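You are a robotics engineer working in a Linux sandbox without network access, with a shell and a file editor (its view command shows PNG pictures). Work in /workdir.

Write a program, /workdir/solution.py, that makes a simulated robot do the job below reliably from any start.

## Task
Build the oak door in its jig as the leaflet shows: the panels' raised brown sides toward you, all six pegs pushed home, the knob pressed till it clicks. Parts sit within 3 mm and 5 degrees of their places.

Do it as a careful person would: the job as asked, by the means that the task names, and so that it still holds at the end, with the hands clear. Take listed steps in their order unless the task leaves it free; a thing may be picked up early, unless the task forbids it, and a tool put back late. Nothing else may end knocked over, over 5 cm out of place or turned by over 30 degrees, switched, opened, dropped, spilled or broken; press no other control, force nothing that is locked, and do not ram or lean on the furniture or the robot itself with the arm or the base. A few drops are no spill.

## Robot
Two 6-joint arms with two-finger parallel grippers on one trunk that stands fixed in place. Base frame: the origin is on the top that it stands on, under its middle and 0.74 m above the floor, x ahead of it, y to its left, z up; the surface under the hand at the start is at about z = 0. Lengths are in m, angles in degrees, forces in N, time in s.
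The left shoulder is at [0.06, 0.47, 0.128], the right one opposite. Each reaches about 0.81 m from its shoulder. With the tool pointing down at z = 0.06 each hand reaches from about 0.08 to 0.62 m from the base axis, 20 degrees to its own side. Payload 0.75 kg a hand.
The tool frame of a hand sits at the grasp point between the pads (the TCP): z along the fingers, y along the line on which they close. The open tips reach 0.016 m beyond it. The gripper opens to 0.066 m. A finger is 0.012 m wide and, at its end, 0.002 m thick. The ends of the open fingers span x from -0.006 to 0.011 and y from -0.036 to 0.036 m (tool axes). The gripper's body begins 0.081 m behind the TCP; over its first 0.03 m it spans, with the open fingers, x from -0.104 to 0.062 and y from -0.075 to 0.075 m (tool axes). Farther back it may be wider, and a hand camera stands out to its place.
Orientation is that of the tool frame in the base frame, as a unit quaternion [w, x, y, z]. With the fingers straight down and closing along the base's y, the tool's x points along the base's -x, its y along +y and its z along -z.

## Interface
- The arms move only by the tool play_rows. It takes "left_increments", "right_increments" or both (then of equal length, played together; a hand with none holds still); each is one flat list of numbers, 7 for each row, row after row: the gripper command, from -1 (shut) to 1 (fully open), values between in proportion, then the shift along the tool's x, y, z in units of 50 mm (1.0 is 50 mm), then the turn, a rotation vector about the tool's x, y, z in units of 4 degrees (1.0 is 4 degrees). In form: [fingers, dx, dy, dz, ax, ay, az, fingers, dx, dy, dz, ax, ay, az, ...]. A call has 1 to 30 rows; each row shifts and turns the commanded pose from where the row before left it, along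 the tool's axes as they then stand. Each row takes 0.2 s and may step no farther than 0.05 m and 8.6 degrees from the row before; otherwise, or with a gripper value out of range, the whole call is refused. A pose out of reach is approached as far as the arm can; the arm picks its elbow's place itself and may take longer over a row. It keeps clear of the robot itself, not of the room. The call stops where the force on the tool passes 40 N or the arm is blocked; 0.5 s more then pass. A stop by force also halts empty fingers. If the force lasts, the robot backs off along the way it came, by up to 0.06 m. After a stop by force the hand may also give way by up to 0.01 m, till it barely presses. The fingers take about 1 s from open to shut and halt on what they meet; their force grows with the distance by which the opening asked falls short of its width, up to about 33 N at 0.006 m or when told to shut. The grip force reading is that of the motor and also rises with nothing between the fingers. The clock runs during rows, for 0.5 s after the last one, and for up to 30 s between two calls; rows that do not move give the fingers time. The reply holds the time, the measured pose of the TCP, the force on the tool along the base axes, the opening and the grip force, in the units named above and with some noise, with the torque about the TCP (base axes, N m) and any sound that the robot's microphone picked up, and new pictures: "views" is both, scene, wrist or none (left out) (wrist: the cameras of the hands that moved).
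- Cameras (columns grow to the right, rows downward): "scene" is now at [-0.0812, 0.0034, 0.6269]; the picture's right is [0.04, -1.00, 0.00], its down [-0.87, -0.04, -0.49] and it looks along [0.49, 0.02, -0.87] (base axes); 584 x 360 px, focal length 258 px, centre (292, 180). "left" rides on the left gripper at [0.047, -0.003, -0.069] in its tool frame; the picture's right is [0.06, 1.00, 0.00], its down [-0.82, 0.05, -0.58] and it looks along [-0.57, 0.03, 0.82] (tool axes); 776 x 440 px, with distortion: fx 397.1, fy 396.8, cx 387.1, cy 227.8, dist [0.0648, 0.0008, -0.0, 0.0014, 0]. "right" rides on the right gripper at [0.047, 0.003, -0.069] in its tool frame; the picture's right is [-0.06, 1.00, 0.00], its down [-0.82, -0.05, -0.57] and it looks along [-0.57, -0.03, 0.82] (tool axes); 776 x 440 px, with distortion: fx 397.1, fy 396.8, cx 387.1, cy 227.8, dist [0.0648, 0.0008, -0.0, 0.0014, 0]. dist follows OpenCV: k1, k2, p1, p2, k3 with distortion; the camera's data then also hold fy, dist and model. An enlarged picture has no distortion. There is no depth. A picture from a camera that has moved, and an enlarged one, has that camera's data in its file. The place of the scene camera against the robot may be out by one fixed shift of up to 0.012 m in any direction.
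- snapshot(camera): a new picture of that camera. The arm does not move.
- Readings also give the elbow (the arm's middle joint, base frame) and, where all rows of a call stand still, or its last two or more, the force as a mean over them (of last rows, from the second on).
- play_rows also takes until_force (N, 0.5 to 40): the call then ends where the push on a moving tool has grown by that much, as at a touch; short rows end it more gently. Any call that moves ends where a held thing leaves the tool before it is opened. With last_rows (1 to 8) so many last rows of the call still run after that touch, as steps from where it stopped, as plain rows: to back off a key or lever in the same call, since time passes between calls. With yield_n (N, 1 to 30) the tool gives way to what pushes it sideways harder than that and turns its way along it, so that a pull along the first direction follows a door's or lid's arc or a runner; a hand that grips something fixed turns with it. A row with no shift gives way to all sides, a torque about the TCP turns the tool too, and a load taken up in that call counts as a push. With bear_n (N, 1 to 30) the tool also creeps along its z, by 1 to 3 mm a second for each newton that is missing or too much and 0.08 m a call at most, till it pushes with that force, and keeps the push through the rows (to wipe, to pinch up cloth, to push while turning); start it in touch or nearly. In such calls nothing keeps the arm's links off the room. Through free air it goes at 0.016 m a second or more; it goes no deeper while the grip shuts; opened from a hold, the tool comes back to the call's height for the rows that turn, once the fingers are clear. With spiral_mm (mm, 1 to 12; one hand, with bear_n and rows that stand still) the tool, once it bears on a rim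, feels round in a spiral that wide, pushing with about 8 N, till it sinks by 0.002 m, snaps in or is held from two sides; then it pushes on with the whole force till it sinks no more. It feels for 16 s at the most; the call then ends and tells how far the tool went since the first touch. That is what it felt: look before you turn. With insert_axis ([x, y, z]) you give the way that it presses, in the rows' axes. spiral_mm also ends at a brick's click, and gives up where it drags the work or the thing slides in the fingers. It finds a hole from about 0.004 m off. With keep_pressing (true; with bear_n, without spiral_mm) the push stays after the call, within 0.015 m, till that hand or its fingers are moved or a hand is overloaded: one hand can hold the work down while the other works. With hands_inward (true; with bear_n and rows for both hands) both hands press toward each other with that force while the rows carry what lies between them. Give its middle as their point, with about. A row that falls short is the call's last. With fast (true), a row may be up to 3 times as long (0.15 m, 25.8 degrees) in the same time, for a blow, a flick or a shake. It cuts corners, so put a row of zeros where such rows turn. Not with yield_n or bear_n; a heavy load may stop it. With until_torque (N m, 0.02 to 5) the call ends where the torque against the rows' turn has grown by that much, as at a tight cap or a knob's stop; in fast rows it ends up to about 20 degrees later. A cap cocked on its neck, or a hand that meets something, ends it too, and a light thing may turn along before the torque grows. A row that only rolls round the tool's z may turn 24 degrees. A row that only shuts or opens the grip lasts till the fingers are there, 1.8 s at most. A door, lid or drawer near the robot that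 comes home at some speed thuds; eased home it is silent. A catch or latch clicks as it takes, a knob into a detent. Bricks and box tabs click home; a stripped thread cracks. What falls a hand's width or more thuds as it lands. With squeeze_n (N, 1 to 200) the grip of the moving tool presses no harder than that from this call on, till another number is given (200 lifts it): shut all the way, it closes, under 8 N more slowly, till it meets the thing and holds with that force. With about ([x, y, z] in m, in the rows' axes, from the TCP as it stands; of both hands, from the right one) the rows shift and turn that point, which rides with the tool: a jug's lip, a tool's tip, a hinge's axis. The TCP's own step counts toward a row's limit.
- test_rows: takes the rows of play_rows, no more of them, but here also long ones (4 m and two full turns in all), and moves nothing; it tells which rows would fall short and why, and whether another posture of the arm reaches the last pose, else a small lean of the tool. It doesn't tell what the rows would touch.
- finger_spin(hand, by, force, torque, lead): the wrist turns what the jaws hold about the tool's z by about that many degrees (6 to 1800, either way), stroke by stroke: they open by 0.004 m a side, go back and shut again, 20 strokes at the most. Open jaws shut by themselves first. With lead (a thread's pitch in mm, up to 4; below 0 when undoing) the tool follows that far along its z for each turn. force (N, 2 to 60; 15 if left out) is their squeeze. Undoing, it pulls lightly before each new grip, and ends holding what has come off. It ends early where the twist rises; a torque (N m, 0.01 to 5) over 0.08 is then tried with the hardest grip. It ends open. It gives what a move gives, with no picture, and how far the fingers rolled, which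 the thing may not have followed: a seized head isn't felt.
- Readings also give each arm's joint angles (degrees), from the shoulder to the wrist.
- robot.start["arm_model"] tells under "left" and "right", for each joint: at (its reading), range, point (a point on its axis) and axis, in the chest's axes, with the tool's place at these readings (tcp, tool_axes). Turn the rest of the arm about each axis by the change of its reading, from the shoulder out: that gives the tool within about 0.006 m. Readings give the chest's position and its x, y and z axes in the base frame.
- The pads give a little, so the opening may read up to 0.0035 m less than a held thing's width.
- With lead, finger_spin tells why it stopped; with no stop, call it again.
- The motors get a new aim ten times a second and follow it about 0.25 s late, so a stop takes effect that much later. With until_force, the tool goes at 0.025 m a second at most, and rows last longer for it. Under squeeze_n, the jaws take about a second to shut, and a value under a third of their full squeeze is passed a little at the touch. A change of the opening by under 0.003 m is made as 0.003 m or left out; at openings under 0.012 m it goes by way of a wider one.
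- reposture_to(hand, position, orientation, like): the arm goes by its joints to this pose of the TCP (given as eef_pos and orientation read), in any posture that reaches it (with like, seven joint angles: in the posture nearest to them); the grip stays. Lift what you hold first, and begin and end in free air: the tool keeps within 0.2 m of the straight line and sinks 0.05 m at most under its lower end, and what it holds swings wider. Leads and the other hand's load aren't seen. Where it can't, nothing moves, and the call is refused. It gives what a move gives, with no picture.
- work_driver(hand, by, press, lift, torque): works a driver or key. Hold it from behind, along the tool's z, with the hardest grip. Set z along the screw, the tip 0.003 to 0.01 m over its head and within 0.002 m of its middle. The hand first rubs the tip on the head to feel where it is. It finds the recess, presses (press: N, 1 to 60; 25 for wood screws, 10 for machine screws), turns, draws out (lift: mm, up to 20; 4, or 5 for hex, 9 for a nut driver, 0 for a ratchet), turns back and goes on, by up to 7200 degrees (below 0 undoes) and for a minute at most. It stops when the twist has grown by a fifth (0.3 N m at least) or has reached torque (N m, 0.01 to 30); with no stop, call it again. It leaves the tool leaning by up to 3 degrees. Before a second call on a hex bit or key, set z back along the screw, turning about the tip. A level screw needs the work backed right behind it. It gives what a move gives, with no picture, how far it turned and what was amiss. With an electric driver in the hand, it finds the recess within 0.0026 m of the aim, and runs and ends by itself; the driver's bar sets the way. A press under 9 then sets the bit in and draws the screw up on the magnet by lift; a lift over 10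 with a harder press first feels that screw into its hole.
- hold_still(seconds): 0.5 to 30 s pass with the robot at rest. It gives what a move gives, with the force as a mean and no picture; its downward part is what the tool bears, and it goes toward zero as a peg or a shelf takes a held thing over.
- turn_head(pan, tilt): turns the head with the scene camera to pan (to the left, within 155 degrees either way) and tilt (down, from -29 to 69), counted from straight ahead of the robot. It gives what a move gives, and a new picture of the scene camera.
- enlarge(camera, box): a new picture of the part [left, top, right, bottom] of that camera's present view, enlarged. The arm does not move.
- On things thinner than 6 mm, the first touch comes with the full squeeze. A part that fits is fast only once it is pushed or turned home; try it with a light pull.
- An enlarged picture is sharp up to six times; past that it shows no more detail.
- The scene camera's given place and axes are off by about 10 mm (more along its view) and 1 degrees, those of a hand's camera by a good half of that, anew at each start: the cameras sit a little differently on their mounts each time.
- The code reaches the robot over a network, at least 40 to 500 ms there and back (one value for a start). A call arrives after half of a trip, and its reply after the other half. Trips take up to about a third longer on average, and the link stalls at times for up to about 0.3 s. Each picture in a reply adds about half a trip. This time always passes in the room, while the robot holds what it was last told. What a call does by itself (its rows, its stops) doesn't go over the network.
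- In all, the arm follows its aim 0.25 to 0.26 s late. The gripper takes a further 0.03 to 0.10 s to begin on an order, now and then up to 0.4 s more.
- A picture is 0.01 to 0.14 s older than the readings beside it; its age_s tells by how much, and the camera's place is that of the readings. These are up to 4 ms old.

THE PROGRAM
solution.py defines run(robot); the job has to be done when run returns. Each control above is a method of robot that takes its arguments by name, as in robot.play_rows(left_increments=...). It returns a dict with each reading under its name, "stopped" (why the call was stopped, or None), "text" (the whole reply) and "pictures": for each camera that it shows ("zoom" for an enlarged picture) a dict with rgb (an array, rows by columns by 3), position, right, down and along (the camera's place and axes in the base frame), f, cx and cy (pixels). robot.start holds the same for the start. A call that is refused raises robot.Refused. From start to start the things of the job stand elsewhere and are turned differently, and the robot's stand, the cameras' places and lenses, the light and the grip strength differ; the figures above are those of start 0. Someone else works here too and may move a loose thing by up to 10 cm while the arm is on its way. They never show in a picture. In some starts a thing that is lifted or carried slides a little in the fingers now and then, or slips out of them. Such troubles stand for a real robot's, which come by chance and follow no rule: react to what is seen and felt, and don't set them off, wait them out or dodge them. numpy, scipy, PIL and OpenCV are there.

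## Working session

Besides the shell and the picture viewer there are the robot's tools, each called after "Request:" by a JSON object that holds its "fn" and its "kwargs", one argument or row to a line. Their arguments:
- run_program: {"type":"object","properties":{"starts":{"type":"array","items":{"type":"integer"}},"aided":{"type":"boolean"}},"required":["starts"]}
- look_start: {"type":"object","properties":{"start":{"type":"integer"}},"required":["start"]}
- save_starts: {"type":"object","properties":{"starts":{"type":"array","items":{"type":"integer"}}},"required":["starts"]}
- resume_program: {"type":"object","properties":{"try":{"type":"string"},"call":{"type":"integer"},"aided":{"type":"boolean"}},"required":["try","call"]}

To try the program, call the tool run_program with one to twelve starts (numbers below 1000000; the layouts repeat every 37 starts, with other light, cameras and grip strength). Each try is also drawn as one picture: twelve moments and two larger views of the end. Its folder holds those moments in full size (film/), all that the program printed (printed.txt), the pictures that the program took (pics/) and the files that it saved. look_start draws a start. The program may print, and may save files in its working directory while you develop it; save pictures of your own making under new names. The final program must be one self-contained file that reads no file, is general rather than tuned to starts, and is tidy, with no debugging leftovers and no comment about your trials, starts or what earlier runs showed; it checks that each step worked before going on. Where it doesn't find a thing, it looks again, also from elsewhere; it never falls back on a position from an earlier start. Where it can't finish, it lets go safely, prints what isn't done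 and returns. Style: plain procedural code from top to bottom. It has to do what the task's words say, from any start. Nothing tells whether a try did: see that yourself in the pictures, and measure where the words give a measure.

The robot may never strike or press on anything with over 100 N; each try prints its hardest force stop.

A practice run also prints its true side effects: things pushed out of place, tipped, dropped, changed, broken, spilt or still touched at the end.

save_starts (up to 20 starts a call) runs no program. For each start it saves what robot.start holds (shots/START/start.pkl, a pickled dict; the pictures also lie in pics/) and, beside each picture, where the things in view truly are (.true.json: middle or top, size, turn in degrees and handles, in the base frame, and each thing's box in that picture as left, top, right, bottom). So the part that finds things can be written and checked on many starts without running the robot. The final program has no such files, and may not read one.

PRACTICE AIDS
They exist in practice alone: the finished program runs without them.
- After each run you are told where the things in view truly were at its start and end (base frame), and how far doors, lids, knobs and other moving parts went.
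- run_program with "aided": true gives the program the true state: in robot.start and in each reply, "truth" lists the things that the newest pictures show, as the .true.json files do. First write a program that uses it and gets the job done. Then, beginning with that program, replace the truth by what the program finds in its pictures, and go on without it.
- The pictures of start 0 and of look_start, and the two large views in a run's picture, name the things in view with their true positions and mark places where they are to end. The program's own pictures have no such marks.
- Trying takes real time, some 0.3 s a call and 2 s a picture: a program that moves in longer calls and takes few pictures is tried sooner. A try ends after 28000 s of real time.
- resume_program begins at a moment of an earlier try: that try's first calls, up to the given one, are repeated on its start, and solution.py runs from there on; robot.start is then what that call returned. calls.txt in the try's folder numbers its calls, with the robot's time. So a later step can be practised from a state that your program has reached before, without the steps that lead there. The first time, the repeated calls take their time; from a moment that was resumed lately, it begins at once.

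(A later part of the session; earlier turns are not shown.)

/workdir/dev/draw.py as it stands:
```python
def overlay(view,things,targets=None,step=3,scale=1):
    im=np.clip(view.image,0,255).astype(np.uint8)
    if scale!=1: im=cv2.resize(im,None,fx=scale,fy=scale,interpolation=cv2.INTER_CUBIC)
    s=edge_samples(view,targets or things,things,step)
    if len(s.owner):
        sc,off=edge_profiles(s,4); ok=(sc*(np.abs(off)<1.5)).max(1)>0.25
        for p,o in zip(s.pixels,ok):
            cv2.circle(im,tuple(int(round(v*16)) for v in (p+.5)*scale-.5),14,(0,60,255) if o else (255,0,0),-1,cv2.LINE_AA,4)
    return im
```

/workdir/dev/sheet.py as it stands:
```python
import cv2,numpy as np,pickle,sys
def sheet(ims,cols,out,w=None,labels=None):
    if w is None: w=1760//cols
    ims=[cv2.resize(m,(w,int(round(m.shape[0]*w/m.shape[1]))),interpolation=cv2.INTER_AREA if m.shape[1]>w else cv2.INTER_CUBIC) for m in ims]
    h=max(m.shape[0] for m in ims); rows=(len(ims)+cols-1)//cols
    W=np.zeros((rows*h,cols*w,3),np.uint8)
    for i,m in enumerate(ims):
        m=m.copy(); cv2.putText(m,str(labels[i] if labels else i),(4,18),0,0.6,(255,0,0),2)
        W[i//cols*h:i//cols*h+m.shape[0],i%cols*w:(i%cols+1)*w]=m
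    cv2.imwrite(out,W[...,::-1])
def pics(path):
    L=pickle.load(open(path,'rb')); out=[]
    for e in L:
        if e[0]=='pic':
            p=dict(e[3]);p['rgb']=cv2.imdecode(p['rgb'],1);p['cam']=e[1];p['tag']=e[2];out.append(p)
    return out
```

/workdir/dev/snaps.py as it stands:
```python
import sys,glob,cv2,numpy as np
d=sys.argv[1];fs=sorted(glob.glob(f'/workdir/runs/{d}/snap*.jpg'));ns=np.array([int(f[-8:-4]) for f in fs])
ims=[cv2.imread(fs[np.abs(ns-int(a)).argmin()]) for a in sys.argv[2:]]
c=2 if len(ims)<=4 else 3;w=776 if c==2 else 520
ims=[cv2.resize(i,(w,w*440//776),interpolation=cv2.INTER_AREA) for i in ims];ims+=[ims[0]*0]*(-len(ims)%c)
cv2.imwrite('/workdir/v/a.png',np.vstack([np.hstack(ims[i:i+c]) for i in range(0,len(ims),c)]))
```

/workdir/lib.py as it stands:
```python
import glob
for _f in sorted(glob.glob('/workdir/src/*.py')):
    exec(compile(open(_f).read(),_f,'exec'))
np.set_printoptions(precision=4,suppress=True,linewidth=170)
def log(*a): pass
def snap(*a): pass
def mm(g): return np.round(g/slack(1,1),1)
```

```bash
cd /workdir; sed -n '252,331p' runs/030_start57/log.txt | cut -c1-170 | grep -v ' sink '; ./py dev/snaps.py 030_start57 524 527 562 566 2>&1 | tail -3; ls runs/030_start57/snap05[0-6]*
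```

```text
493/1037   at grip [-1.3 -0.2 -0.8 0 -0 0.1]
495/1041   shut 18.7
498/1044   fit knob stile 0.79 0.13 156 [-0.6 -0.1 0.3 -0.2 -0.1 -0] sd [0.4 1 0.2 0.1 1.2 0.1]
498/1044   fit knob stile 0.79 0.12 155 [-0.8 -0.1 0.4 -0.2 -0.1 -0] sd [0.4 1.1 0.2 0.2 1.2 0.1]
498/1044   fit knob stile 0.79 0.13 155 [-0 0 0 -0 0 0] sd [0.4 0.9 0.2 0.1 1.2 0.1]
498/1044   fit knob stile 0.62 0.17 154 [0.8 -0 -0.5 0 -0 0] sd [0.1 3.8 0.2 0.2 0.3 0.1]
498/1044   fit knob stile 0.63 0.11 154 [-0.1 0 -0 -0 -0.1 0] sd [0.4 2 0.3 0.2 1.2 0.1]
498/1044   fit knob stile 0.62 0.18 154 [0.5 -0 -0.3 0 0 -0] sd [0.1 4.6 0.2 0.2 0.3 0.1]
498/1044   fit knob stile 0.63 0.58 151 [0.2 -0.1 0.1 0.2 1.1 -0.4] sd [0.4 2 0.2 0.1 1.2 0.1]
498/1044   fit knob stile 0.78 0.21 156 [19.1 -0.1 -11.1 0 0 -0] sd [0.1 1.3 0.1 0.1 0.3 0.1]
498/1044   fit knob stile 0.78 0.12 156 [1.1 -0 -0.6 0 -0 -0] sd [0.4 1 0.2 0.1 1.2 0.1]
498/1044   fit knob stile 0.78 0.2 156 [9.6 -0 -5.6 -0 0 -0] sd [0.1 1.1 0.1 0.1 0.3 0.1]
498/1044   fit knob stile 0.78 0.12 156 [0.4 -0 -0.2 -0 -0 0] sd [0.4 1 0.2 0.1 1.2 0.1]
498/1044   fit knob stile 0.78 0.19 156 [-10 0 5.8 -0 -0 0] sd [0.1 1.1 0.1 0.1 0.3 0.1]
498/1044   fit knob stile 0.79 0.13 156 [-0.4 0 0.3 -0 0 0] sd [0.4 1 0.2 0.1 1.2 0.1]
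498/1044   fit knob stile 0.78 0.22 156 [-19.2 0.1 11.1 -0 -0 0] sd [0.1 1.4 0.1 0.1 0.3 0.1]
498/1044   fit knob stile 0.78 0.12 156 [-1.3 0 0.8 -0 0 0] sd [0.4 1 0.2 0.1 1.2 0.1]
498/1044   fit knob stile 0.59 0.17 158 [0.4 -0 -0.3 0 0 -0] sd [0.1 4.4 0.2 0.2 0.3 0.1]
498/1044   fit knob stile 0.59 0.08 158 [0.1 -0 -0 0 0 -0] sd [0.4 1.9 0.2 0.2 1.2 0.1]
498/1044   fit knob stile 0.6 0.17 161 [0.1 -0 -0 0 -0 -0] sd [0.1 4.8 0.2 0.2 0.3 0.1]
498/1044   fit knob stile 0.59 0.09 160 [0 -0 -0 0 0 -0] sd [0.4 2 0.2 0.2 1.2 0.1]
501/1061    HEARD heard: thud
501/1061    STOP stopped in row 16 (left hand): the held thing left the tool; the commanded pose is now the measured one
502/1062 SETBACK the left arm was stopped: stopped in row 16 (left hand): the held thing left the tool; the commanded pose is now the measured one
509/1076   fit panel 1 0.73 0.7 49 [-0.4 0.1 -3.4 -0 -1.1 0.1] sd [0.7 0.7 1.1 0.8 0.6 0.8]
509/1076  seated panel 1 True [-0.4 0.1 -3.4 -0 -1.1 0.1]
510/1076   fit panel 2 0.82 0.8 55 [-0.4 -0 -3.4 0.1 -1.1 -0.1] sd [0.7 0.6 1.2 0.6 0.6 0.7]
510/1076  seated panel 2 True [-0.4 -0 -3.4 0.1 -1.1 -0.1]
511/1076   fit rail 1 0.88 0.84 88 [-0.1 -0.2 0.1 0.1 0 0.2] sd [0.7 0.5 1.3 0.5 0.8 1]
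511/1076  seated rail 1 True [-0.1 -0.2 0.1 0.1 0 0.2]
512/1076   fit rail 2 0.88 0.79 83 [-0.1 -0.3 -0 0.1 -0 -0] sd [0.8 0.4 1.4 0.4 1 1.1]
512/1076  seated rail 2 True [-0.1 -0.3 -0 0.1 -0 -0]
513/1076   fit rail 3 0.91 0.81 80 [-0 -0.1 -0 -0.2 -0 0.1] sd [0.8 0.4 1.4 0.4 1 1.1]
513/1076  seated rail 3 True [-0 -0.1 -0 -0.2 -0 0.1]
519/1076 seek knob stile [517.46 119.42 30.64] [514 120 28] (np.float64(-1.34), 0.16, 119, True)
519/1076 seek knob stile [224 -224 12] [163 -90 24] (np.float64(0.93), 1.0, 140, True)
519/1076 PLAN knob stile right top False 3.15 grip 0 [0 0 5] tool z [0 0.5 -0.87]
525/1104   fit knob stile 1.0 1.0 102 [-0.1 0 -0.2 0.1 0.1 0] sd [0.6 0.6 0.4 0.3 1.6 0.1]
529/1109   fit knob stile 0.99 0.85 115 [0.1 0.1 -0.2 -0.1 -0.1 0] sd [0.3 0.5 0.2 0.2 0.8 0.1]
532/1113   fit knob stile 0.98 0.88 118 [-0.1 -0 -0.2 0.1 -0.2 -0] sd [0.3 0.5 0.1 0.1 0.8 0.1]
532/1113   at grip [-0 0.4 -0.8 0.1 -0.2 0.1]
534/1117   shut 18.7
537/1120   fit knob stile 0.99 0.95 118 [0.4 -0.1 0 -0.4 0 -0] sd [0.4 0.6 0.2 0.1 1.1 0.1]
543/1137   fit knob stile 0.8 0.47 227 [-0.7 -0.2 0.4 0.5 0 -0.3] sd [0.3 0.6 0.1 0.1 0.8 0.1]
543/1137   wrist [0.1 0 0.1 -0.1 -0 0]
546/1141   fit knob stile 0.85 0.76 241 [-0.2 0.1 0.2 -0 0.1 0.1] sd [0.2 0.4 0.1 0.1 0.5 0.1]
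546/1141   wrist [-0.1 0.1 -0 -0.1 -0 0]
549/1148  lined up [0.3 0.3 1 -0.1 0.1 -0.2]
559/1161   fit knob stile 0.72 0.12 193 [-0.1 -0.1 -0.1 0.1 0.1 0.1] sd [0.3 0.6 0.2 0.2 0.8 0.1]
559/1161   fit knob stile 0.72 0.13 193 [-0.1 -0.1 -0.1 0.2 0.1 0.1] sd [0.3 0.7 0.2 0.2 1 0.1]
559/1161   fit knob stile 0.72 0.13 193 [0 -0 0 0.1 0 -0] sd [0.3 0.6 0.2 0.2 0.8 0.1]
559/1161   fit knob stile 0.53 0.1 194 [0.1 0 -0.1 0 0 0] sd [0.1 4.5 0.2 0.2 0.3 0.1]
559/1161   fit knob stile 0.53 0.11 194 [0 -0 -0 0 0 -0] sd [0.3 1.5 0.2 0.2 0.8 0.1]
559/1161   fit knob stile 0.55 0.1 194 [-0 -0 0 0 0 0] sd [0.1 5 0.1 0.2 0.3 0.1]
559/1161   fit knob stile 0.55 0.12 194 [0 -0 0 0.1 0 -0] sd [0.3 1.5 0.2 0.2 0.8 0.1]
559/1161   fit knob stile 0.74 0.19 194 [-20.3 0 11.8 0 -0 -0] sd [0.1 0.7 0.2 0.2 0.3 0.1]
559/1161   fit knob stile 0.72 0.12 193 [-0.4 -0 0.2 0.1 0 -0] sd [0.3 0.6 0.2 0.2 0.8 0.1]
559/1161   fit knob stile 0.73 0.19 193 [-10.2 0 5.9 0 0 0] sd [0.1 0.7 0.2 0.2 0.3 0.1]
559/1161   fit knob stile 0.72 0.12 193 [-0.2 -0 0.1 0.1 0 -0] sd [0.3 0.6 0.2 0.2 0.8 0.1]
559/1161   fit knob stile 0.73 0.2 192 [10.1 -0 -5.9 0 0 0] sd [0.1 0.7 0.2 0.2 0.3 0.1]
559/1161   fit knob stile 0.73 0.14 193 [0.2 -0 -0.1 0.1 -0 -0] sd [0.3 0.6 0.2 0.2 0.8 0.1]
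559/1161   fit knob stile 0.57 0.17 196 [-0.5 -0 0.3 0 0 0] sd [0.1 2.7 0.2 0.1 0.3 0.1]
559/1161   fit knob stile 0.58 0.13 197 [-0 -0 0 0.1 0 -0] sd [0.3 1.4 0.2 0.2 0.8 0.1]
559/1161   fit knob stile 0.59 0.1 197 [-0 -0 0.1 0 0 0] sd [0.2 3.4 0.2 0.1 0.3 0.1]
559/1161   fit knob stile 0.56 0.12 197 [0 -0 0 0.1 0 -0] sd [0.3 1.4 0.2 0.2 0.8 0.1]
559/1161   fit knob stile 0.56 0.14 199 [1.5 -0 -0.8 0 0 0] sd [0.2 3.6 0.2 0.2 0.3 0.1]
559/1161   fit knob stile 0.57 0.12 198 [0.1 -0.1 0 0.1 0 -0] sd [0.3 1.5 0.3 0.2 0.8 0.1]
559/1161   wrist [-0.1 0.1 -0.1 -0 -0 0]
559/1161  stopped 0.28 1.28
562/1167   fit knob stile 0.67 0.12 192 [0.1 -0.2 -0.3 0.1 0.1 0] sd [0.3 0.5 0.2 0.2 0.8 0.1]
562/1167  seated knob stile True [0.1 -0.2 -0.3 0.1 0.1 0]
566/1172   fit knob stile 0.81 0.46 201 [0.1 -0.2 -0.2 0.1 -0 0] sd [0.3 0.5 0.3 0.2 0.8 0.1]
566/1172  seated knob stile True [0.1 -0.2 -0.2 0.1 -0 0]
runs/030_start57/snap0509.jpg
runs/030_start57/snap0510.jpg
runs/030_start57/snap0511.jpg
runs/030_start57/snap0512.jpg
runs/030_start57/snap0513.jpg
runs/030_start57/snap0531.jpg
runs/030_start57/snap0532.jpg
runs/030_start57/snap0536.jpg
runs/030_start57/snap0537.jpg
runs/030_start57/snap0542.jpg
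runs/030_start57/snap0543.jpg
runs/030_start57/snap0545.jpg
runs/030_start57/snap0546.jpg
runs/030_start57/snap0558.jpg
runs/030_start57/snap0559.jpg
runs/030_start57/snap0561.jpg
runs/030_start57/snap0562.jpg
runs/030_start57/snap0565.jpg
runs/030_start57/snap0566.jpg
```

```bash
cd /workdir; cat src/e_fit.py src/c_shapes.py; cat dev/off.py dev/views.py dev/snaps.py
```

```text
# ---------------------------------------------------------------- fitting shapes to pictures
# A node is a pose that may ride on another node. A thing is a node with a shape; a view is a picture on a node.

def node(local, parent=None, **more):
    return Record(local=np.array(local), parent=parent, **more)


def thing(name, its_shape, local, parent=None):
    return node(local, parent, name=name, shape=its_shape)


def place(n):
    return n.local if n.parent is None else place(n.parent) @ n.local


def put(n, T):
    n.local = np.array(T) if n.parent is None else inv(place(n.parent)) @ T


def attach(n, parent):
    T = place(n)
    n.parent = parent
    put(n, T)


def rides_on(n, other):
    return n is not None and (n is other or rides_on(n.parent, other))


def camera_pose(picture):
    return frame(picture["position"], picture["down"], picture["along"])


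def view_of(picture, camera, blockers=()):
    """blockers: the robot's parts as they stood for this picture."""
    image = cv2.GaussianBlur(np.asarray(picture["rgb"], np.float32), (0, 0), 0.6)
    return Record(image=image, camera=camera, f=picture["f"], centre=np.array([picture["cx"], picture["cy"]]) - 0.5,
                  size=np.array(image.shape[1::-1]), blockers=list(blockers))


def project(view, points):
    """Pixels and depths."""
    p = apply(inv(place(view.camera)), points)
    return view.centre + view.f * p[..., :2] / np.maximum(p[..., 2:], 1e-4), p[..., 2]


def in_picture(view, pixels, depth, margin=2):
    return (depth > 0.015) & np.all((pixels >= margin) & (pixels <= view.size - 1 - margin), axis=-1)


def rays_through(view, pixels):
    return unit(np.column_stack([(pixels - view.centre) / view.f, np.ones(len(pixels))])) @ place(view.camera)[:3, :3].T


def cast(origin, rays, things):
    """What each ray meets first: its range, material, surface normal and the index of the thing (-1: the table)."""
    reach = np.where(rays[:, 2] < -1e-3, -origin[2] / np.minimum(rays[:, 2], -1e-3), 9.0)
    material, normal, owner = np.full(len(rays), TABLE), np.tile(EZ, (len(rays), 1)), np.full(len(rays), -1)
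    for index, t in enumerate(things):
        T = place(t)
        o, d = (origin - T[:3, 3]) @ T[:3, :3], rays @ T[:3, :3]
        with np.errstate(divide="ignore", invalid="ignore"):
            a, b = (t.shape.low - o) / d, (t.shape.high - o) / d
            near = np.flatnonzero(np.maximum(np.minimum(a, b).max(1), 0) <= np.minimum(np.maximum(a, b).min(1), reach))
        if not len(near):
            continue
        d = d[near]
        for s in t.shape.solids:
            facing, room = d @ s.normals.T, s.offsets - s.normals @ o
            ranges = room / np.where(np.abs(facing) < 1e-12, 1e-12, facing)
            entering = np.where(facing <= -1e-12, ranges, -np.inf)
            enter, leave = entering.max(1), np.where(facing > -1e-12, ranges, np.inf).min(1)
            hit = (enter < leave) & (enter > 0.012) & (enter < reach[near])
            if hit.any():
                k = near[hit]
                reach[k], material[k], owner[k] = enter[hit], s.material, index
                normal[k] = s.normals[entering[hit].argmax(1)] @ T[:3, :3].T
    return reach, material, normal, owner


def opponent(log_rgb):
    """Brightness and two colour differences, the latter weighed up since shadows leave them alone."""
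    r, g, b = np.moveaxis(log_rgb, -1, 0)
    return np.stack([(r + g + b) / 3, 2.0 * (r - g), 1.5 * (g - b)], axis=-1)


def expected_colour(material, normal):
    return opponent(COLOUR[material] + np.log(0.68 + 0.32 * normal[:, 2:] * np.where(normal[:, 2:] > 0, 1, 0.5)))


def edge_samples(view, targets, things, step):
    """Points on the targets' edges that should show in the view, with the change of colour expected across each."""
    eye = place(view.camera)[:3, 3]
    found = []
    for t in targets:
        T, s = place(t), t.shape
        own_eye = (eye - T[:3, 3]) @ T[:3, :3]
        sight = own_eye - s.points
        first, second = (sight * s.first).sum(1) > 0, (sight * s.second).sum(1) > 0
        smooth = (s.first * s.second).sum(1) > 0.87
        keep = np.where(s.is_hole, (unit(sight) * s.first).sum(1) > 0.3, np.where(smooth, first != second, first | second))
        k = np.flatnonzero(keep)
        points = apply(T, s.points[k])
        pixels, depth = project(view, points)
        along = (project(view, points + s.tangents[k] @ T[:3, :3].T * 1e-4)[0] - pixels) / 1e-4
        keep = in_picture(view, pixels, depth, 4) & (np.linalg.norm(along, axis=1) * s.spacing[k] >= step)
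        k, points, pixels, along = k[keep], points[keep], pixels[keep], unit(along[keep])
        across = np.column_stack([-along[:, 1], along[:, 0]])
        inward = ((project(view, points + s.second[k] @ T[:3, :3].T * 1e-4)[0] - pixels) * across).sum(1) > 0
        found.append((np.full(len(k), next(i for i, u in enumerate(things) if u is t)), k, points, pixels, across,
                      np.where(s.is_hole[k], np.where(inward, 1, -1), 0),
                      s.is_hole[k] & ((unit(sight[k]) * s.second[k]).sum(1) > 0.25)))
    owner, index, points, pixels, across, hole, lip = (np.concatenate(column) for column in zip(*found))
    rays = rays_through(view, np.vstack([pixels, pixels - 1.3 * across, pixels + 1.3 * across]))
    reach, material, normal, met = (a.reshape((3, len(points)) + a.shape[1:])
                                    for a in cast(eye, rays, things + view.blockers))
    material[1][hole < 0] = material[2][hole > 0] = HOLE
    change = expected_colour(material[2], normal[2]) - expected_colour(material[1], normal[1])
    crease = np.where(np.isin(material[1], (WALNUT, BRASS)), 0.45, 0.87)
    differs = (material[1] != material[2]) | ((normal[1] * normal[2]).sum(1) < crease)
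    stepped = np.abs(((rays.reshape(3, -1, 3)[2] * reach[2][:, None] - rays.reshape(3, -1, 3)[1] * reach[1][:, None])
                      * normal[1]).sum(1)) > 3 * MM
    own = (met[1] == owner) | (met[2] == owner)
    behind_robot = ((material[1] == BLACK) & (met[1] != owner) & (reach[1] < reach[0] - 3 * MM)) | \
                   ((material[2] == BLACK) & (met[2] != owner) & (reach[2] < reach[0] - 3 * MM))
    keep = (reach[0] > np.linalg.norm(points - eye, axis=1) - 0.4 * MM) & (differs | stepped) & own & ~behind_robot
    return Record(view=view, owner=owner[keep], index=index[keep], points=points[keep], pixels=pixels[keep],
                  across=across[keep], change=change[keep], faint=(~differs | lip | (norm_rows(change) < 0.1))[keep])


def norm_rows(a):
    return np.linalg.norm(a, axis=-1)


def edge_profiles(samples, reach):
    """How well the picture shows the expected edge at each whole pixel across it, and that edge's finer offset."""
    steps = np.arange(-reach - 3, reach + 4)
    along = samples.across[:, ::-1] * (1, -1)
    line = samples.pixels[:, None] + steps[None, :, None] * samples.across[:, None]
    colours = sum(cv2.remap(samples.view.image, (line + k * along[:, None]).astype(np.float32), None, cv2.INTER_LINEAR,
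                            borderMode=cv2.BORDER_REPLICATE) for k in (-1.5, 0, 1.5)) / 3
    features = opponent(np.log(colours + 14))
    change = (features[:, 4:] + features[:, 3:-1] - features[:, 1:-3] - features[:, :-4]) / 2
    size = norm_rows(change)
    likeness = (change * unit(samples.change)[:, None]).sum(2) / (size + 1e-6)
    likeness = np.where(samples.faint[:, None], 0.6 * np.abs(change[..., 0]) / (size + 1e-6), np.clip(1.5 * likeness, 0, 1))
    slope = norm_rows(colours[:, 3:-1] - colours[:, 1:-3])
    before, here, after = slope[:, :-2], slope[:, 1:-1], slope[:, 2:]
    peak = (here >= before) & (here > after)
    score = peak * (likeness * np.clip((size - 0.035) / (size + 0.07) * 1.3, 0, 1))[:, 1:-1]
    return score, steps[3:-3] + np.where(peak, 0.5 * (after - before) / np.maximum(2 * here - before - after, 1e-6), 0)


def edge_rates(samples, things, free):
    """Pixels that each sample moves across its edge for each unit of each free node's six own-axis motions."""
    C = place(samples.view.camera)
    p = apply(inv(C), samples.points)
    pull = np.column_stack([samples.across, -(samples.across * p[:, :2]).sum(1) / p[:, 2]]) * (samples.view.f / p[:, 2:])
    pull = pull @ C[:3, :3].T
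    rates = np.zeros((len(p), 6 * len(free)))
    for i, (n, _) in enumerate(free):
        sign = np.array([rides_on(t, n) for t in things], float)[samples.owner] - rides_on(samples.view.camera, n)
        T = place(n)
        own = pull @ T[:3, :3] * sign[:, None]
        rates[:, 6 * i:6 * i + 6] = np.hstack([own, np.cross(apply(inv(T), samples.points), own)])
    return rates


def best_guess(score, rates, prior, reach):
    """The motion (in spreads of the prior) that lays most samples on edges, by an annealed random search."""
    random = np.random.default_rng(0)
    leverage = ((rates @ np.linalg.inv(np.eye(len(prior)) + rates.T @ rates / 4)) * rates).sum(1)
    chance = np.minimum(leverage, 12 * leverage.mean()) + 0.25 * leverage.mean()
    pick = random.choice(len(score), 450, p=chance / chance.sum())
    gain = min(1.0, len(score) / 60)
    score, rates = score[pick], rates[pick].astype(np.float32)
    base = (np.arange(len(score)) * score.shape[1])[None]
    guesses = np.vstack([np.zeros(len(prior)), random.normal(size=(1400, len(prior))) * 1.2 - prior])
    for blur, kept in ((reach / 5, 150), (reach / 8, 80), (reach / 13, 40), (1.6, 15), (1.2, 1)):
        blur = max(blur, 1.2)
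        offsets = np.arange(score.shape[1])
        kernel = np.exp(-0.5 * ((offsets[:, None] - offsets) / blur) ** 2).astype(np.float32)
        soft = (score.astype(np.float32) ** 3 @ kernel ** 3) ** (1 / 3)
        soft = soft - soft.mean(1, keepdims=True)
        soft[:, [0, -1]] = 0
        at = np.clip(np.rint(guesses.astype(np.float32) @ rates.T).astype(np.int32) + reach, 0, 2 * reach)
        merit = gain * soft.ravel()[base + at].mean(1) - 0.004 * ((guesses + prior) ** 2).sum(1)
        guesses = guesses[np.argsort(-merit)[:kept]]
        if kept > 1:
            shake = np.linalg.cholesky(np.linalg.inv(4 * np.eye(len(prior)) + rates.T @ rates / len(rates) / (0.5 * blur) ** 2))
            children = np.repeat(guesses, 900 // kept, 0)
            guesses = np.vstack([guesses, children + random.normal(size=children.shape) @ shake.T])
    return guesses[0]


def settle_on_edges(score, offset, rates, prior, guess):
    """Robust least squares from the guess on. Gives the motion, its covariance and each sample's support."""
    for width in (2.0, 1.5, 1.1, 0.9, 0.8, 0.8):
        miss = offset - (rates @ guess)[:, None]
        pull = score * np.exp(-0.5 * (miss / width) ** 2)
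        best = pull.argmax(1)
        rows = np.arange(len(best))
        weight = pull[rows, best]
        information = np.eye(len(prior)) + rates.T @ (rates * weight[:, None]) / 4
        guess = np.linalg.solve(information, rates.T @ (weight * offset[rows, best]) / 4 - prior)
    support = (score * (np.abs(offset - (rates @ guess)[:, None]) < 1.5)).max(1) > 0.25
    return guess, np.linalg.inv(information), support


def fit(views, targets, things, free, reaches=(24, 6), step=7):
    """Move the free nodes until the targets' edges lie on the pictures' edges.

    free: pairs of a node and how far it may be off (three shifts and three turns in its own axes).
    Gives the number of samples, the share that found an edge (overall, and of those that tell of the motion which is
    least borne out) and the free nodes' uncertainty."""
    spreads = np.concatenate([np.maximum(s, 1e-7) for _, s in free])
    moved = np.zeros(len(spreads))
    result = Record(total=0, overall=0.0, weakest=0.0, covariance=np.diag(spreads ** 2))
    for reach in reaches:
        batches = [b for b in (edge_samples(v, targets, things, step) for v in views) if len(b.owner)]
        if not batches:
            return result
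        score, offset = (np.vstack(a) for a in zip(*[edge_profiles(b, reach) for b in batches]))
        rates = np.vstack([edge_rates(b, things, free) for b in batches]) * spreads
        moving = np.abs(rates).sum(1) > 1e-3
        guess = np.zeros(len(spreads))
        if reach > 6 and moving.any():
            guess = best_guess(score[moving], rates[moving], moved, reach)
        guess, covariance, support = settle_on_edges(score, offset, rates, moved, guess)
        moved = moved + guess
        for (n, _), motion in zip(free, (guess * spreads).reshape(-1, 6)):
            n.local = n.local @ pose(motion[:3], rot(motion[3:]))
    result.overall, result.total = float(support.mean()), len(support)
    offered, found = (30 * np.eye(len(spreads)) + r.T @ r for r in (rates, rates[support]))
    result.weakest = float(np.linalg.eigvals(np.linalg.solve(offered, found)).real.min())
    result.covariance = covariance * np.outer(spreads, spreads)
    return result


def slack(shift_mm, turn_deg):
    """How far a node may be off, from one or three values each."""
    return np.r_[np.broadcast_to(shift_mm, 3) * MM, np.broadcast_to(turn_deg, 3) * DEG]


# ---------------------------------------------------------------- shapes (given in mm, kept in m)
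# A shape is a union of convex solids, with points sampled along their edges and round their holes.

TABLE, PINE, BOARD, OAK, BURL, WALNUT, BRASS, BLACK, HOLE, PAPER = range(10)
COLOUR = np.log([[104, 130, 104], [240, 208, 146], [205, 156, 96], [244, 216, 208], [206, 138, 100],
                 [104, 66, 48], [214, 146, 70], [42, 42, 42], [84, 62, 52], [250, 250, 245]])


def solid(corners, material):
    corners = np.array(corners, float) * MM
    planes = []
    for plane in ConvexHull(corners).equations:
        if all(np.abs(plane - p).max() > 1e-6 for p in planes):
            planes.append(plane)
    planes = np.array(planes)
    middle = (corners.min(0) + corners.max(0)) / 2
    return Record(corners=corners, normals=planes[:, :3], offsets=-planes[:, 3], material=material,
                  middle=middle, radius=np.linalg.norm(corners - middle, axis=1).max())


def corners_of(*sides):
    return list(itertools.product(*sides))


def box(xs, ys, zs, material):
    return solid(corners_of(xs, ys, zs), material)


def about(middle, half):
    return middle - half, middle + half


def turned_solid(profile, material, sides=16):
    """A convex solid round the x axis, from pairs of x and radius."""
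    angles = (np.arange(sides) + 0.5) * 2 * math.pi / sides
    grow = 1 + 0.5 * (1 - math.cos(math.pi / sides))
    return solid([(x, r * grow * math.cos(a), r * grow * math.sin(a)) for x, r in profile for a in angles], material)


def solid_edges(s):
    on = np.abs(s.corners @ s.normals.T - s.offsets) < 1e-6
    for i, j in itertools.combinations(range(len(s.normals)), 2):
        shared = s.corners[on[:, i] & on[:, j]]
        if len(shared) >= 2:
            along = shared @ np.cross(s.normals[i], s.normals[j])
            if np.ptp(along) > 1e-7:
                yield shared[along.argmin()], shared[along.argmax()], s.normals[i], s.normals[j]


def spread(count):
    """For evenly spaced samples, how many spacings each stands for when the finer ones are left out."""
    index = np.arange(count) - count // 2
    return np.where(index == 0, 4 * count, index & -index)


def shape(solids, holes=()):
    """holes: (y, z, radius, x of the face), bored along x."""
    rows = []
    for s in solids:
        for a, b, first, second in solid_edges(s):
            count = max(1, int(norm(b - a) / MM))
            for t, worth in zip((np.arange(count) + 0.5) / count, spread(count)):
                rows.append(np.r_[a + t * (b - a), unit(b - a), first, second, worth * norm(b - a) / count, 0])
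    for y, z, radius, x in holes:
        for angle, worth in zip(np.arange(32) * math.pi / 16, spread(32)):
            out = np.array([0, math.cos(angle), math.sin(angle)])
            rows.append(np.r_[(np.array([x, y, z]) + radius * out) * MM, np.cross(EX, out), np.sign(x) * EX, -out,
                              max(worth, 2) * radius * MM * math.pi / 8, 1])
    rows = np.array(rows)
    corners = np.vstack([s.corners for s in solids])
    return Record(solids=solids, points=rows[:, :3], tangents=rows[:, 3:6], first=rows[:, 6:9], second=rows[:, 9:12],
                  spacing=rows[:, 12], is_hole=rows[:, 13] > 0, low=corners.min(0), high=corners.max(0))

from lib import *
import lib,glob,sys
exec(open('/workdir/dev/util.py').read());exec(open('/workdir/dev/draw.py').read())
from sheet import sheet
def u8(v): return np.clip(v.image,0,255).astype(np.uint8)
def load_cp(path): return pickle.loads(zlib.decompress(open(glob.glob(path)[-1],'rb').read()))[0]
# rebuilds the views of a run from its saved pictures: rebuilt(dir,cell,first,last) -> [(number,tag,view)]
from off import *
import json,os
def rebuilt(d,cell,first,last):
    for h,arm in cell.arms.items(): arm.q=PARK[h];arm.opening=OPEN;pose_arm(arm)
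    parked=[thing(t.name,t.shape,place(t)) for t in robot_of(cell)]+cell.frame;out=[]
    for k,f in sorted((int(os.path.basename(f).split('_')[0]),f) for f in glob.glob(d+'/pics/*_zoom.json')):
        if not first<=k<=last: continue
        p=json.load(open(f));p['rgb']=cv2.imread(f[:-4]+'png')[...,::-1];C=camera_pose({k:np.array(v) for k,v in p.items()})
        if p['position'][2]>0.55: vs=[view_of(p,cell.head,parked)];tag='head'
        else:
            vs=[];tag='far' if p['f']<600 else 'close'
            for h,arm in cell.arms.items():
                q=posture(IDEAL[h],C@inv(arm.given_mount),-1.0)
                if q is None: continue
                arm.q=q;pose_arm(arm);vs.append(frozen(view_of(p,arm.camera,arm.parts)))
            def sc(v):
                s=edge_samples(v,cell.fixtures+cell.rails,scene_of(cell),6)
                if not len(s.owner): return 0
                a,o=edge_profiles(s,4);return (a*(np.abs(o)<3)).max(1).mean()
            if len(vs)>1: vs=[max(vs,key=sc)]
        out+=[(k,tag,v) for v in vs]
    for h,arm in cell.arms.items(): arm.q=PARK[h];pose_arm(arm)
    return out
import sys,glob,cv2,numpy as np
d=sys.argv[1];fs=sorted(glob.glob(f'/workdir/runs/{d}/snap*.jpg'));ns=np.array([int(f[-8:-4]) for f in fs])
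ims=[cv2.imread(fs[np.abs(ns-int(a)).argmin()]) for a in sys.argv[2:]]
c=2 if len(ims)<=4 else 3;w=776 if c==2 else 520
ims=[cv2.resize(i,(w,w*440//776),interpolation=cv2.INTER_AREA) for i in ims];ims+=[ims[0]*0]*(-len(ims)%c)
cv2.imwrite('/workdir/v/a.png',np.vstack([np.hstack(ims[i:i+c]) for i in range(0,len(ims),c)]))
```

```bash
cd /workdir; ./py dev/snaps.py 030_start57 532 543 562 566; ls runs/030_start57/pics | awk -F_ '{print $1}' | sort -n | uniq | wc -l; grep -n -E '^(50[0-9]|51[0-9]|52[0-9]) ' runs/030_start57/calls.txt | cut -c1-150 | head -30
```

```text
546
500:500 1056.9 s play_rows
501:501 1060.8 s play_rows
502:502 1061.8 s reposture_to
503:503 1063.2 s play_rows
504:504 1064.8 s play_rows
505:505 1065.9 s reposture_to
506:506 1072.8 s play_rows
507:507 1075.0 s play_rows
508:508 1075.9 s reposture_to
509:509 1076.2 s enlarge
510:510 1077.0 s enlarge
511:511 1077.9 s enlarge
512:512 1078.7 s enlarge
513:513 1079.5 s enlarge
514:514 1080.2 s enlarge
515:515 1080.7 s enlarge
516:516 1081.1 s enlarge
517:517 1081.5 s enlarge
518:518 1082.0 s enlarge
519:519 1082.4 s enlarge
520:520 1093.5 s reposture_to
521:521 1100.3 s play_rows
522:522 1102.9 s play_rows
523:523 1103.9 s reposture_to
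524:524 1104.2 s enlarge
525:525 1104.8 s enlarge
526:526 1107.7 s play_rows
527:527 1109.3 s play_rows
528:528 1109.6 s enlarge
529:529 1110.3 s enlarge
```

View /workdir/v/a.png

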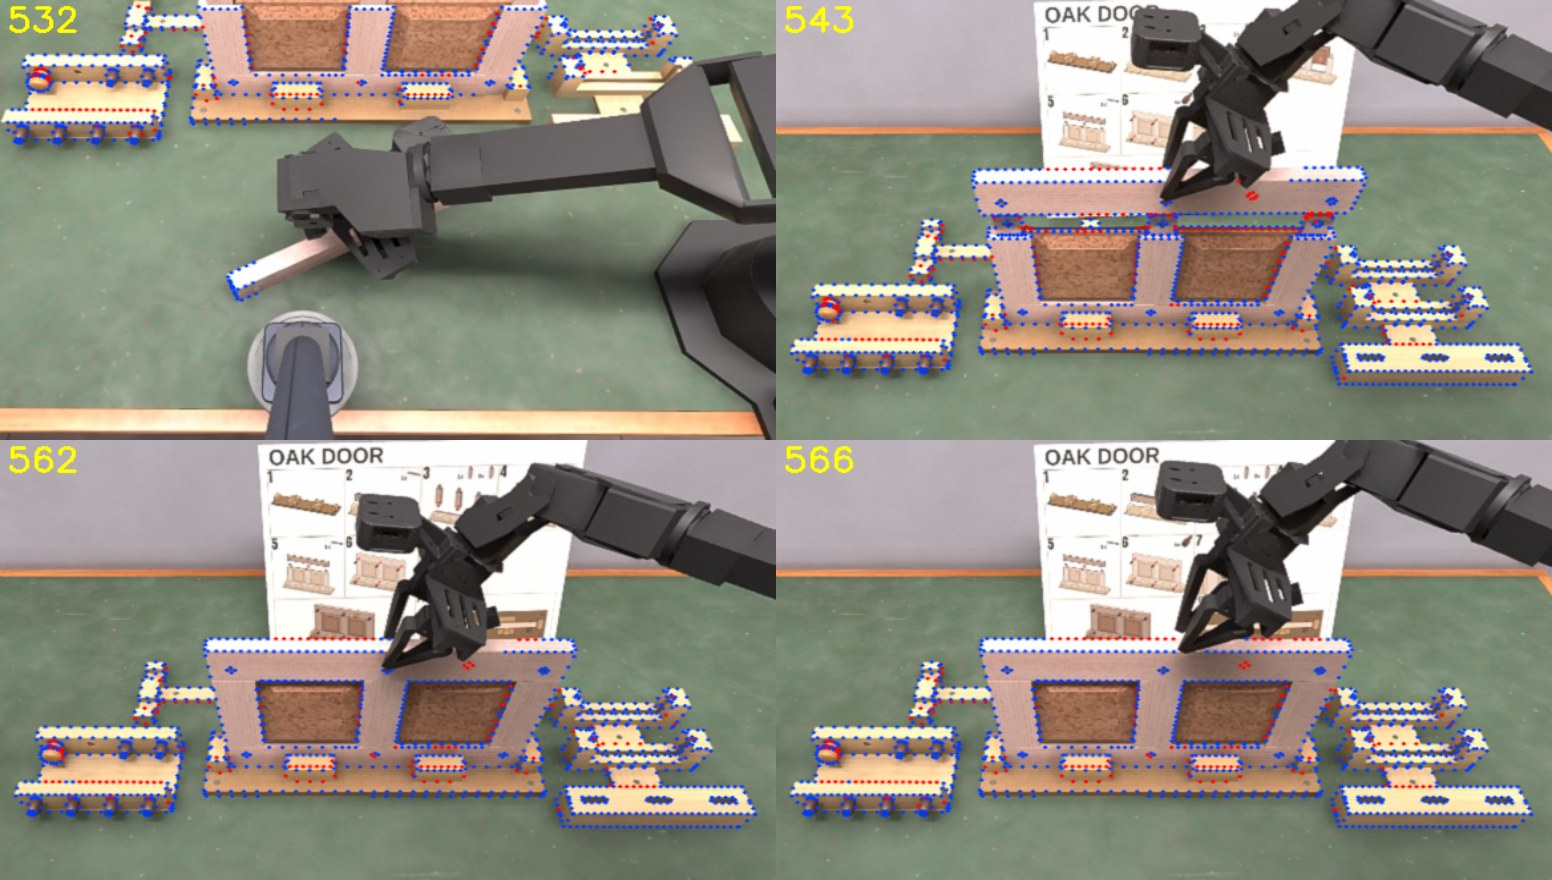

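```bash
cd /workdir; cat > /tmp/a.py <<'E'
from off import *
import json,os
def head_pics(d):
    out=[]
    for f in glob.glob(d+'/pics/*_zoom.json'):
        p=json.load(open(f));out.append((int(os.path.basename(f).split('_')[0]),p['position'][2]>0.55,p['f'],f))
    return sorted(out)
for d in ('runs/030_start57','runs/030_start70'):
    L=head_pics(d);print(len(L));print([(k,int(h),int(f)) for k,h,f,_ in L if 150<k<260])
E
./py 100 /tmp/a.py | cut -c1-2500; grep -n 'knob stile' runs/030_start70/log.txt | grep -E 'PLAN|seated'; grep -c enlarge runs/030_start57/calls.txt; awk '$1<=519 && /enlarge/' runs/030_start57/calls.txt | wc -l
```

```text
543
[(151, 0, 406), (152, 1, 735), (157, 0, 406), (163, 1, 647), (165, 1, 647), (166, 1, 644), (167, 1, 644), (168, 1, 647), (169, 1, 647), (174, 0, 406), (175, 0, 805), (181, 0, 406), (182, 0, 805), (186, 0, 406), (187, 0, 805), (197, 0, 406), (198, 0, 806), (203, 0, 406), (204, 0, 806), (212, 0, 406), (214, 0, 806), (221, 0, 406), (222, 1, 446), (225, 0, 406), (226, 1, 446), (228, 0, 406), (229, 1, 446), (233, 0, 406), (234, 1, 446), (238, 0, 406), (239, 1, 446), (241, 0, 406), (242, 1, 669), (255, 0, 406), (256, 1, 446), (258, 0, 406), (259, 1, 446)]
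325
[(155, 0, 406), (158, 0, 406), (162, 0, 406), (167, 0, 406), (168, 1, 961), (172, 0, 406), (173, 1, 961), (179, 0, 406), (189, 0, 406), (192, 0, 406), (194, 0, 406), (198, 0, 406), (200, 1, 961), (206, 0, 406), (207, 1, 961), (213, 0, 406), (223, 0, 406), (225, 0, 406), (227, 0, 406), (231, 0, 406), (232, 1, 961), (238, 0, 406), (239, 1, 961), (244, 0, 406), (252, 0, 406), (253, 1, 582), (255, 0, 406), (256, 1, 582), (258, 0, 406), (259, 1, 582)]
285:566/1211 PLAN knob stile left top False 3.13 grip 0 [0 0 5] tool z [0.01 -0.5 -0.87]
307:603/1264  seated knob stile True [-0.1 0.1 0.3 -0.1 0.1 0.1]
309:607/1269  seated knob stile True [-0.1 0.1 0.1 -0 -0.1 0.1]
543
173
```

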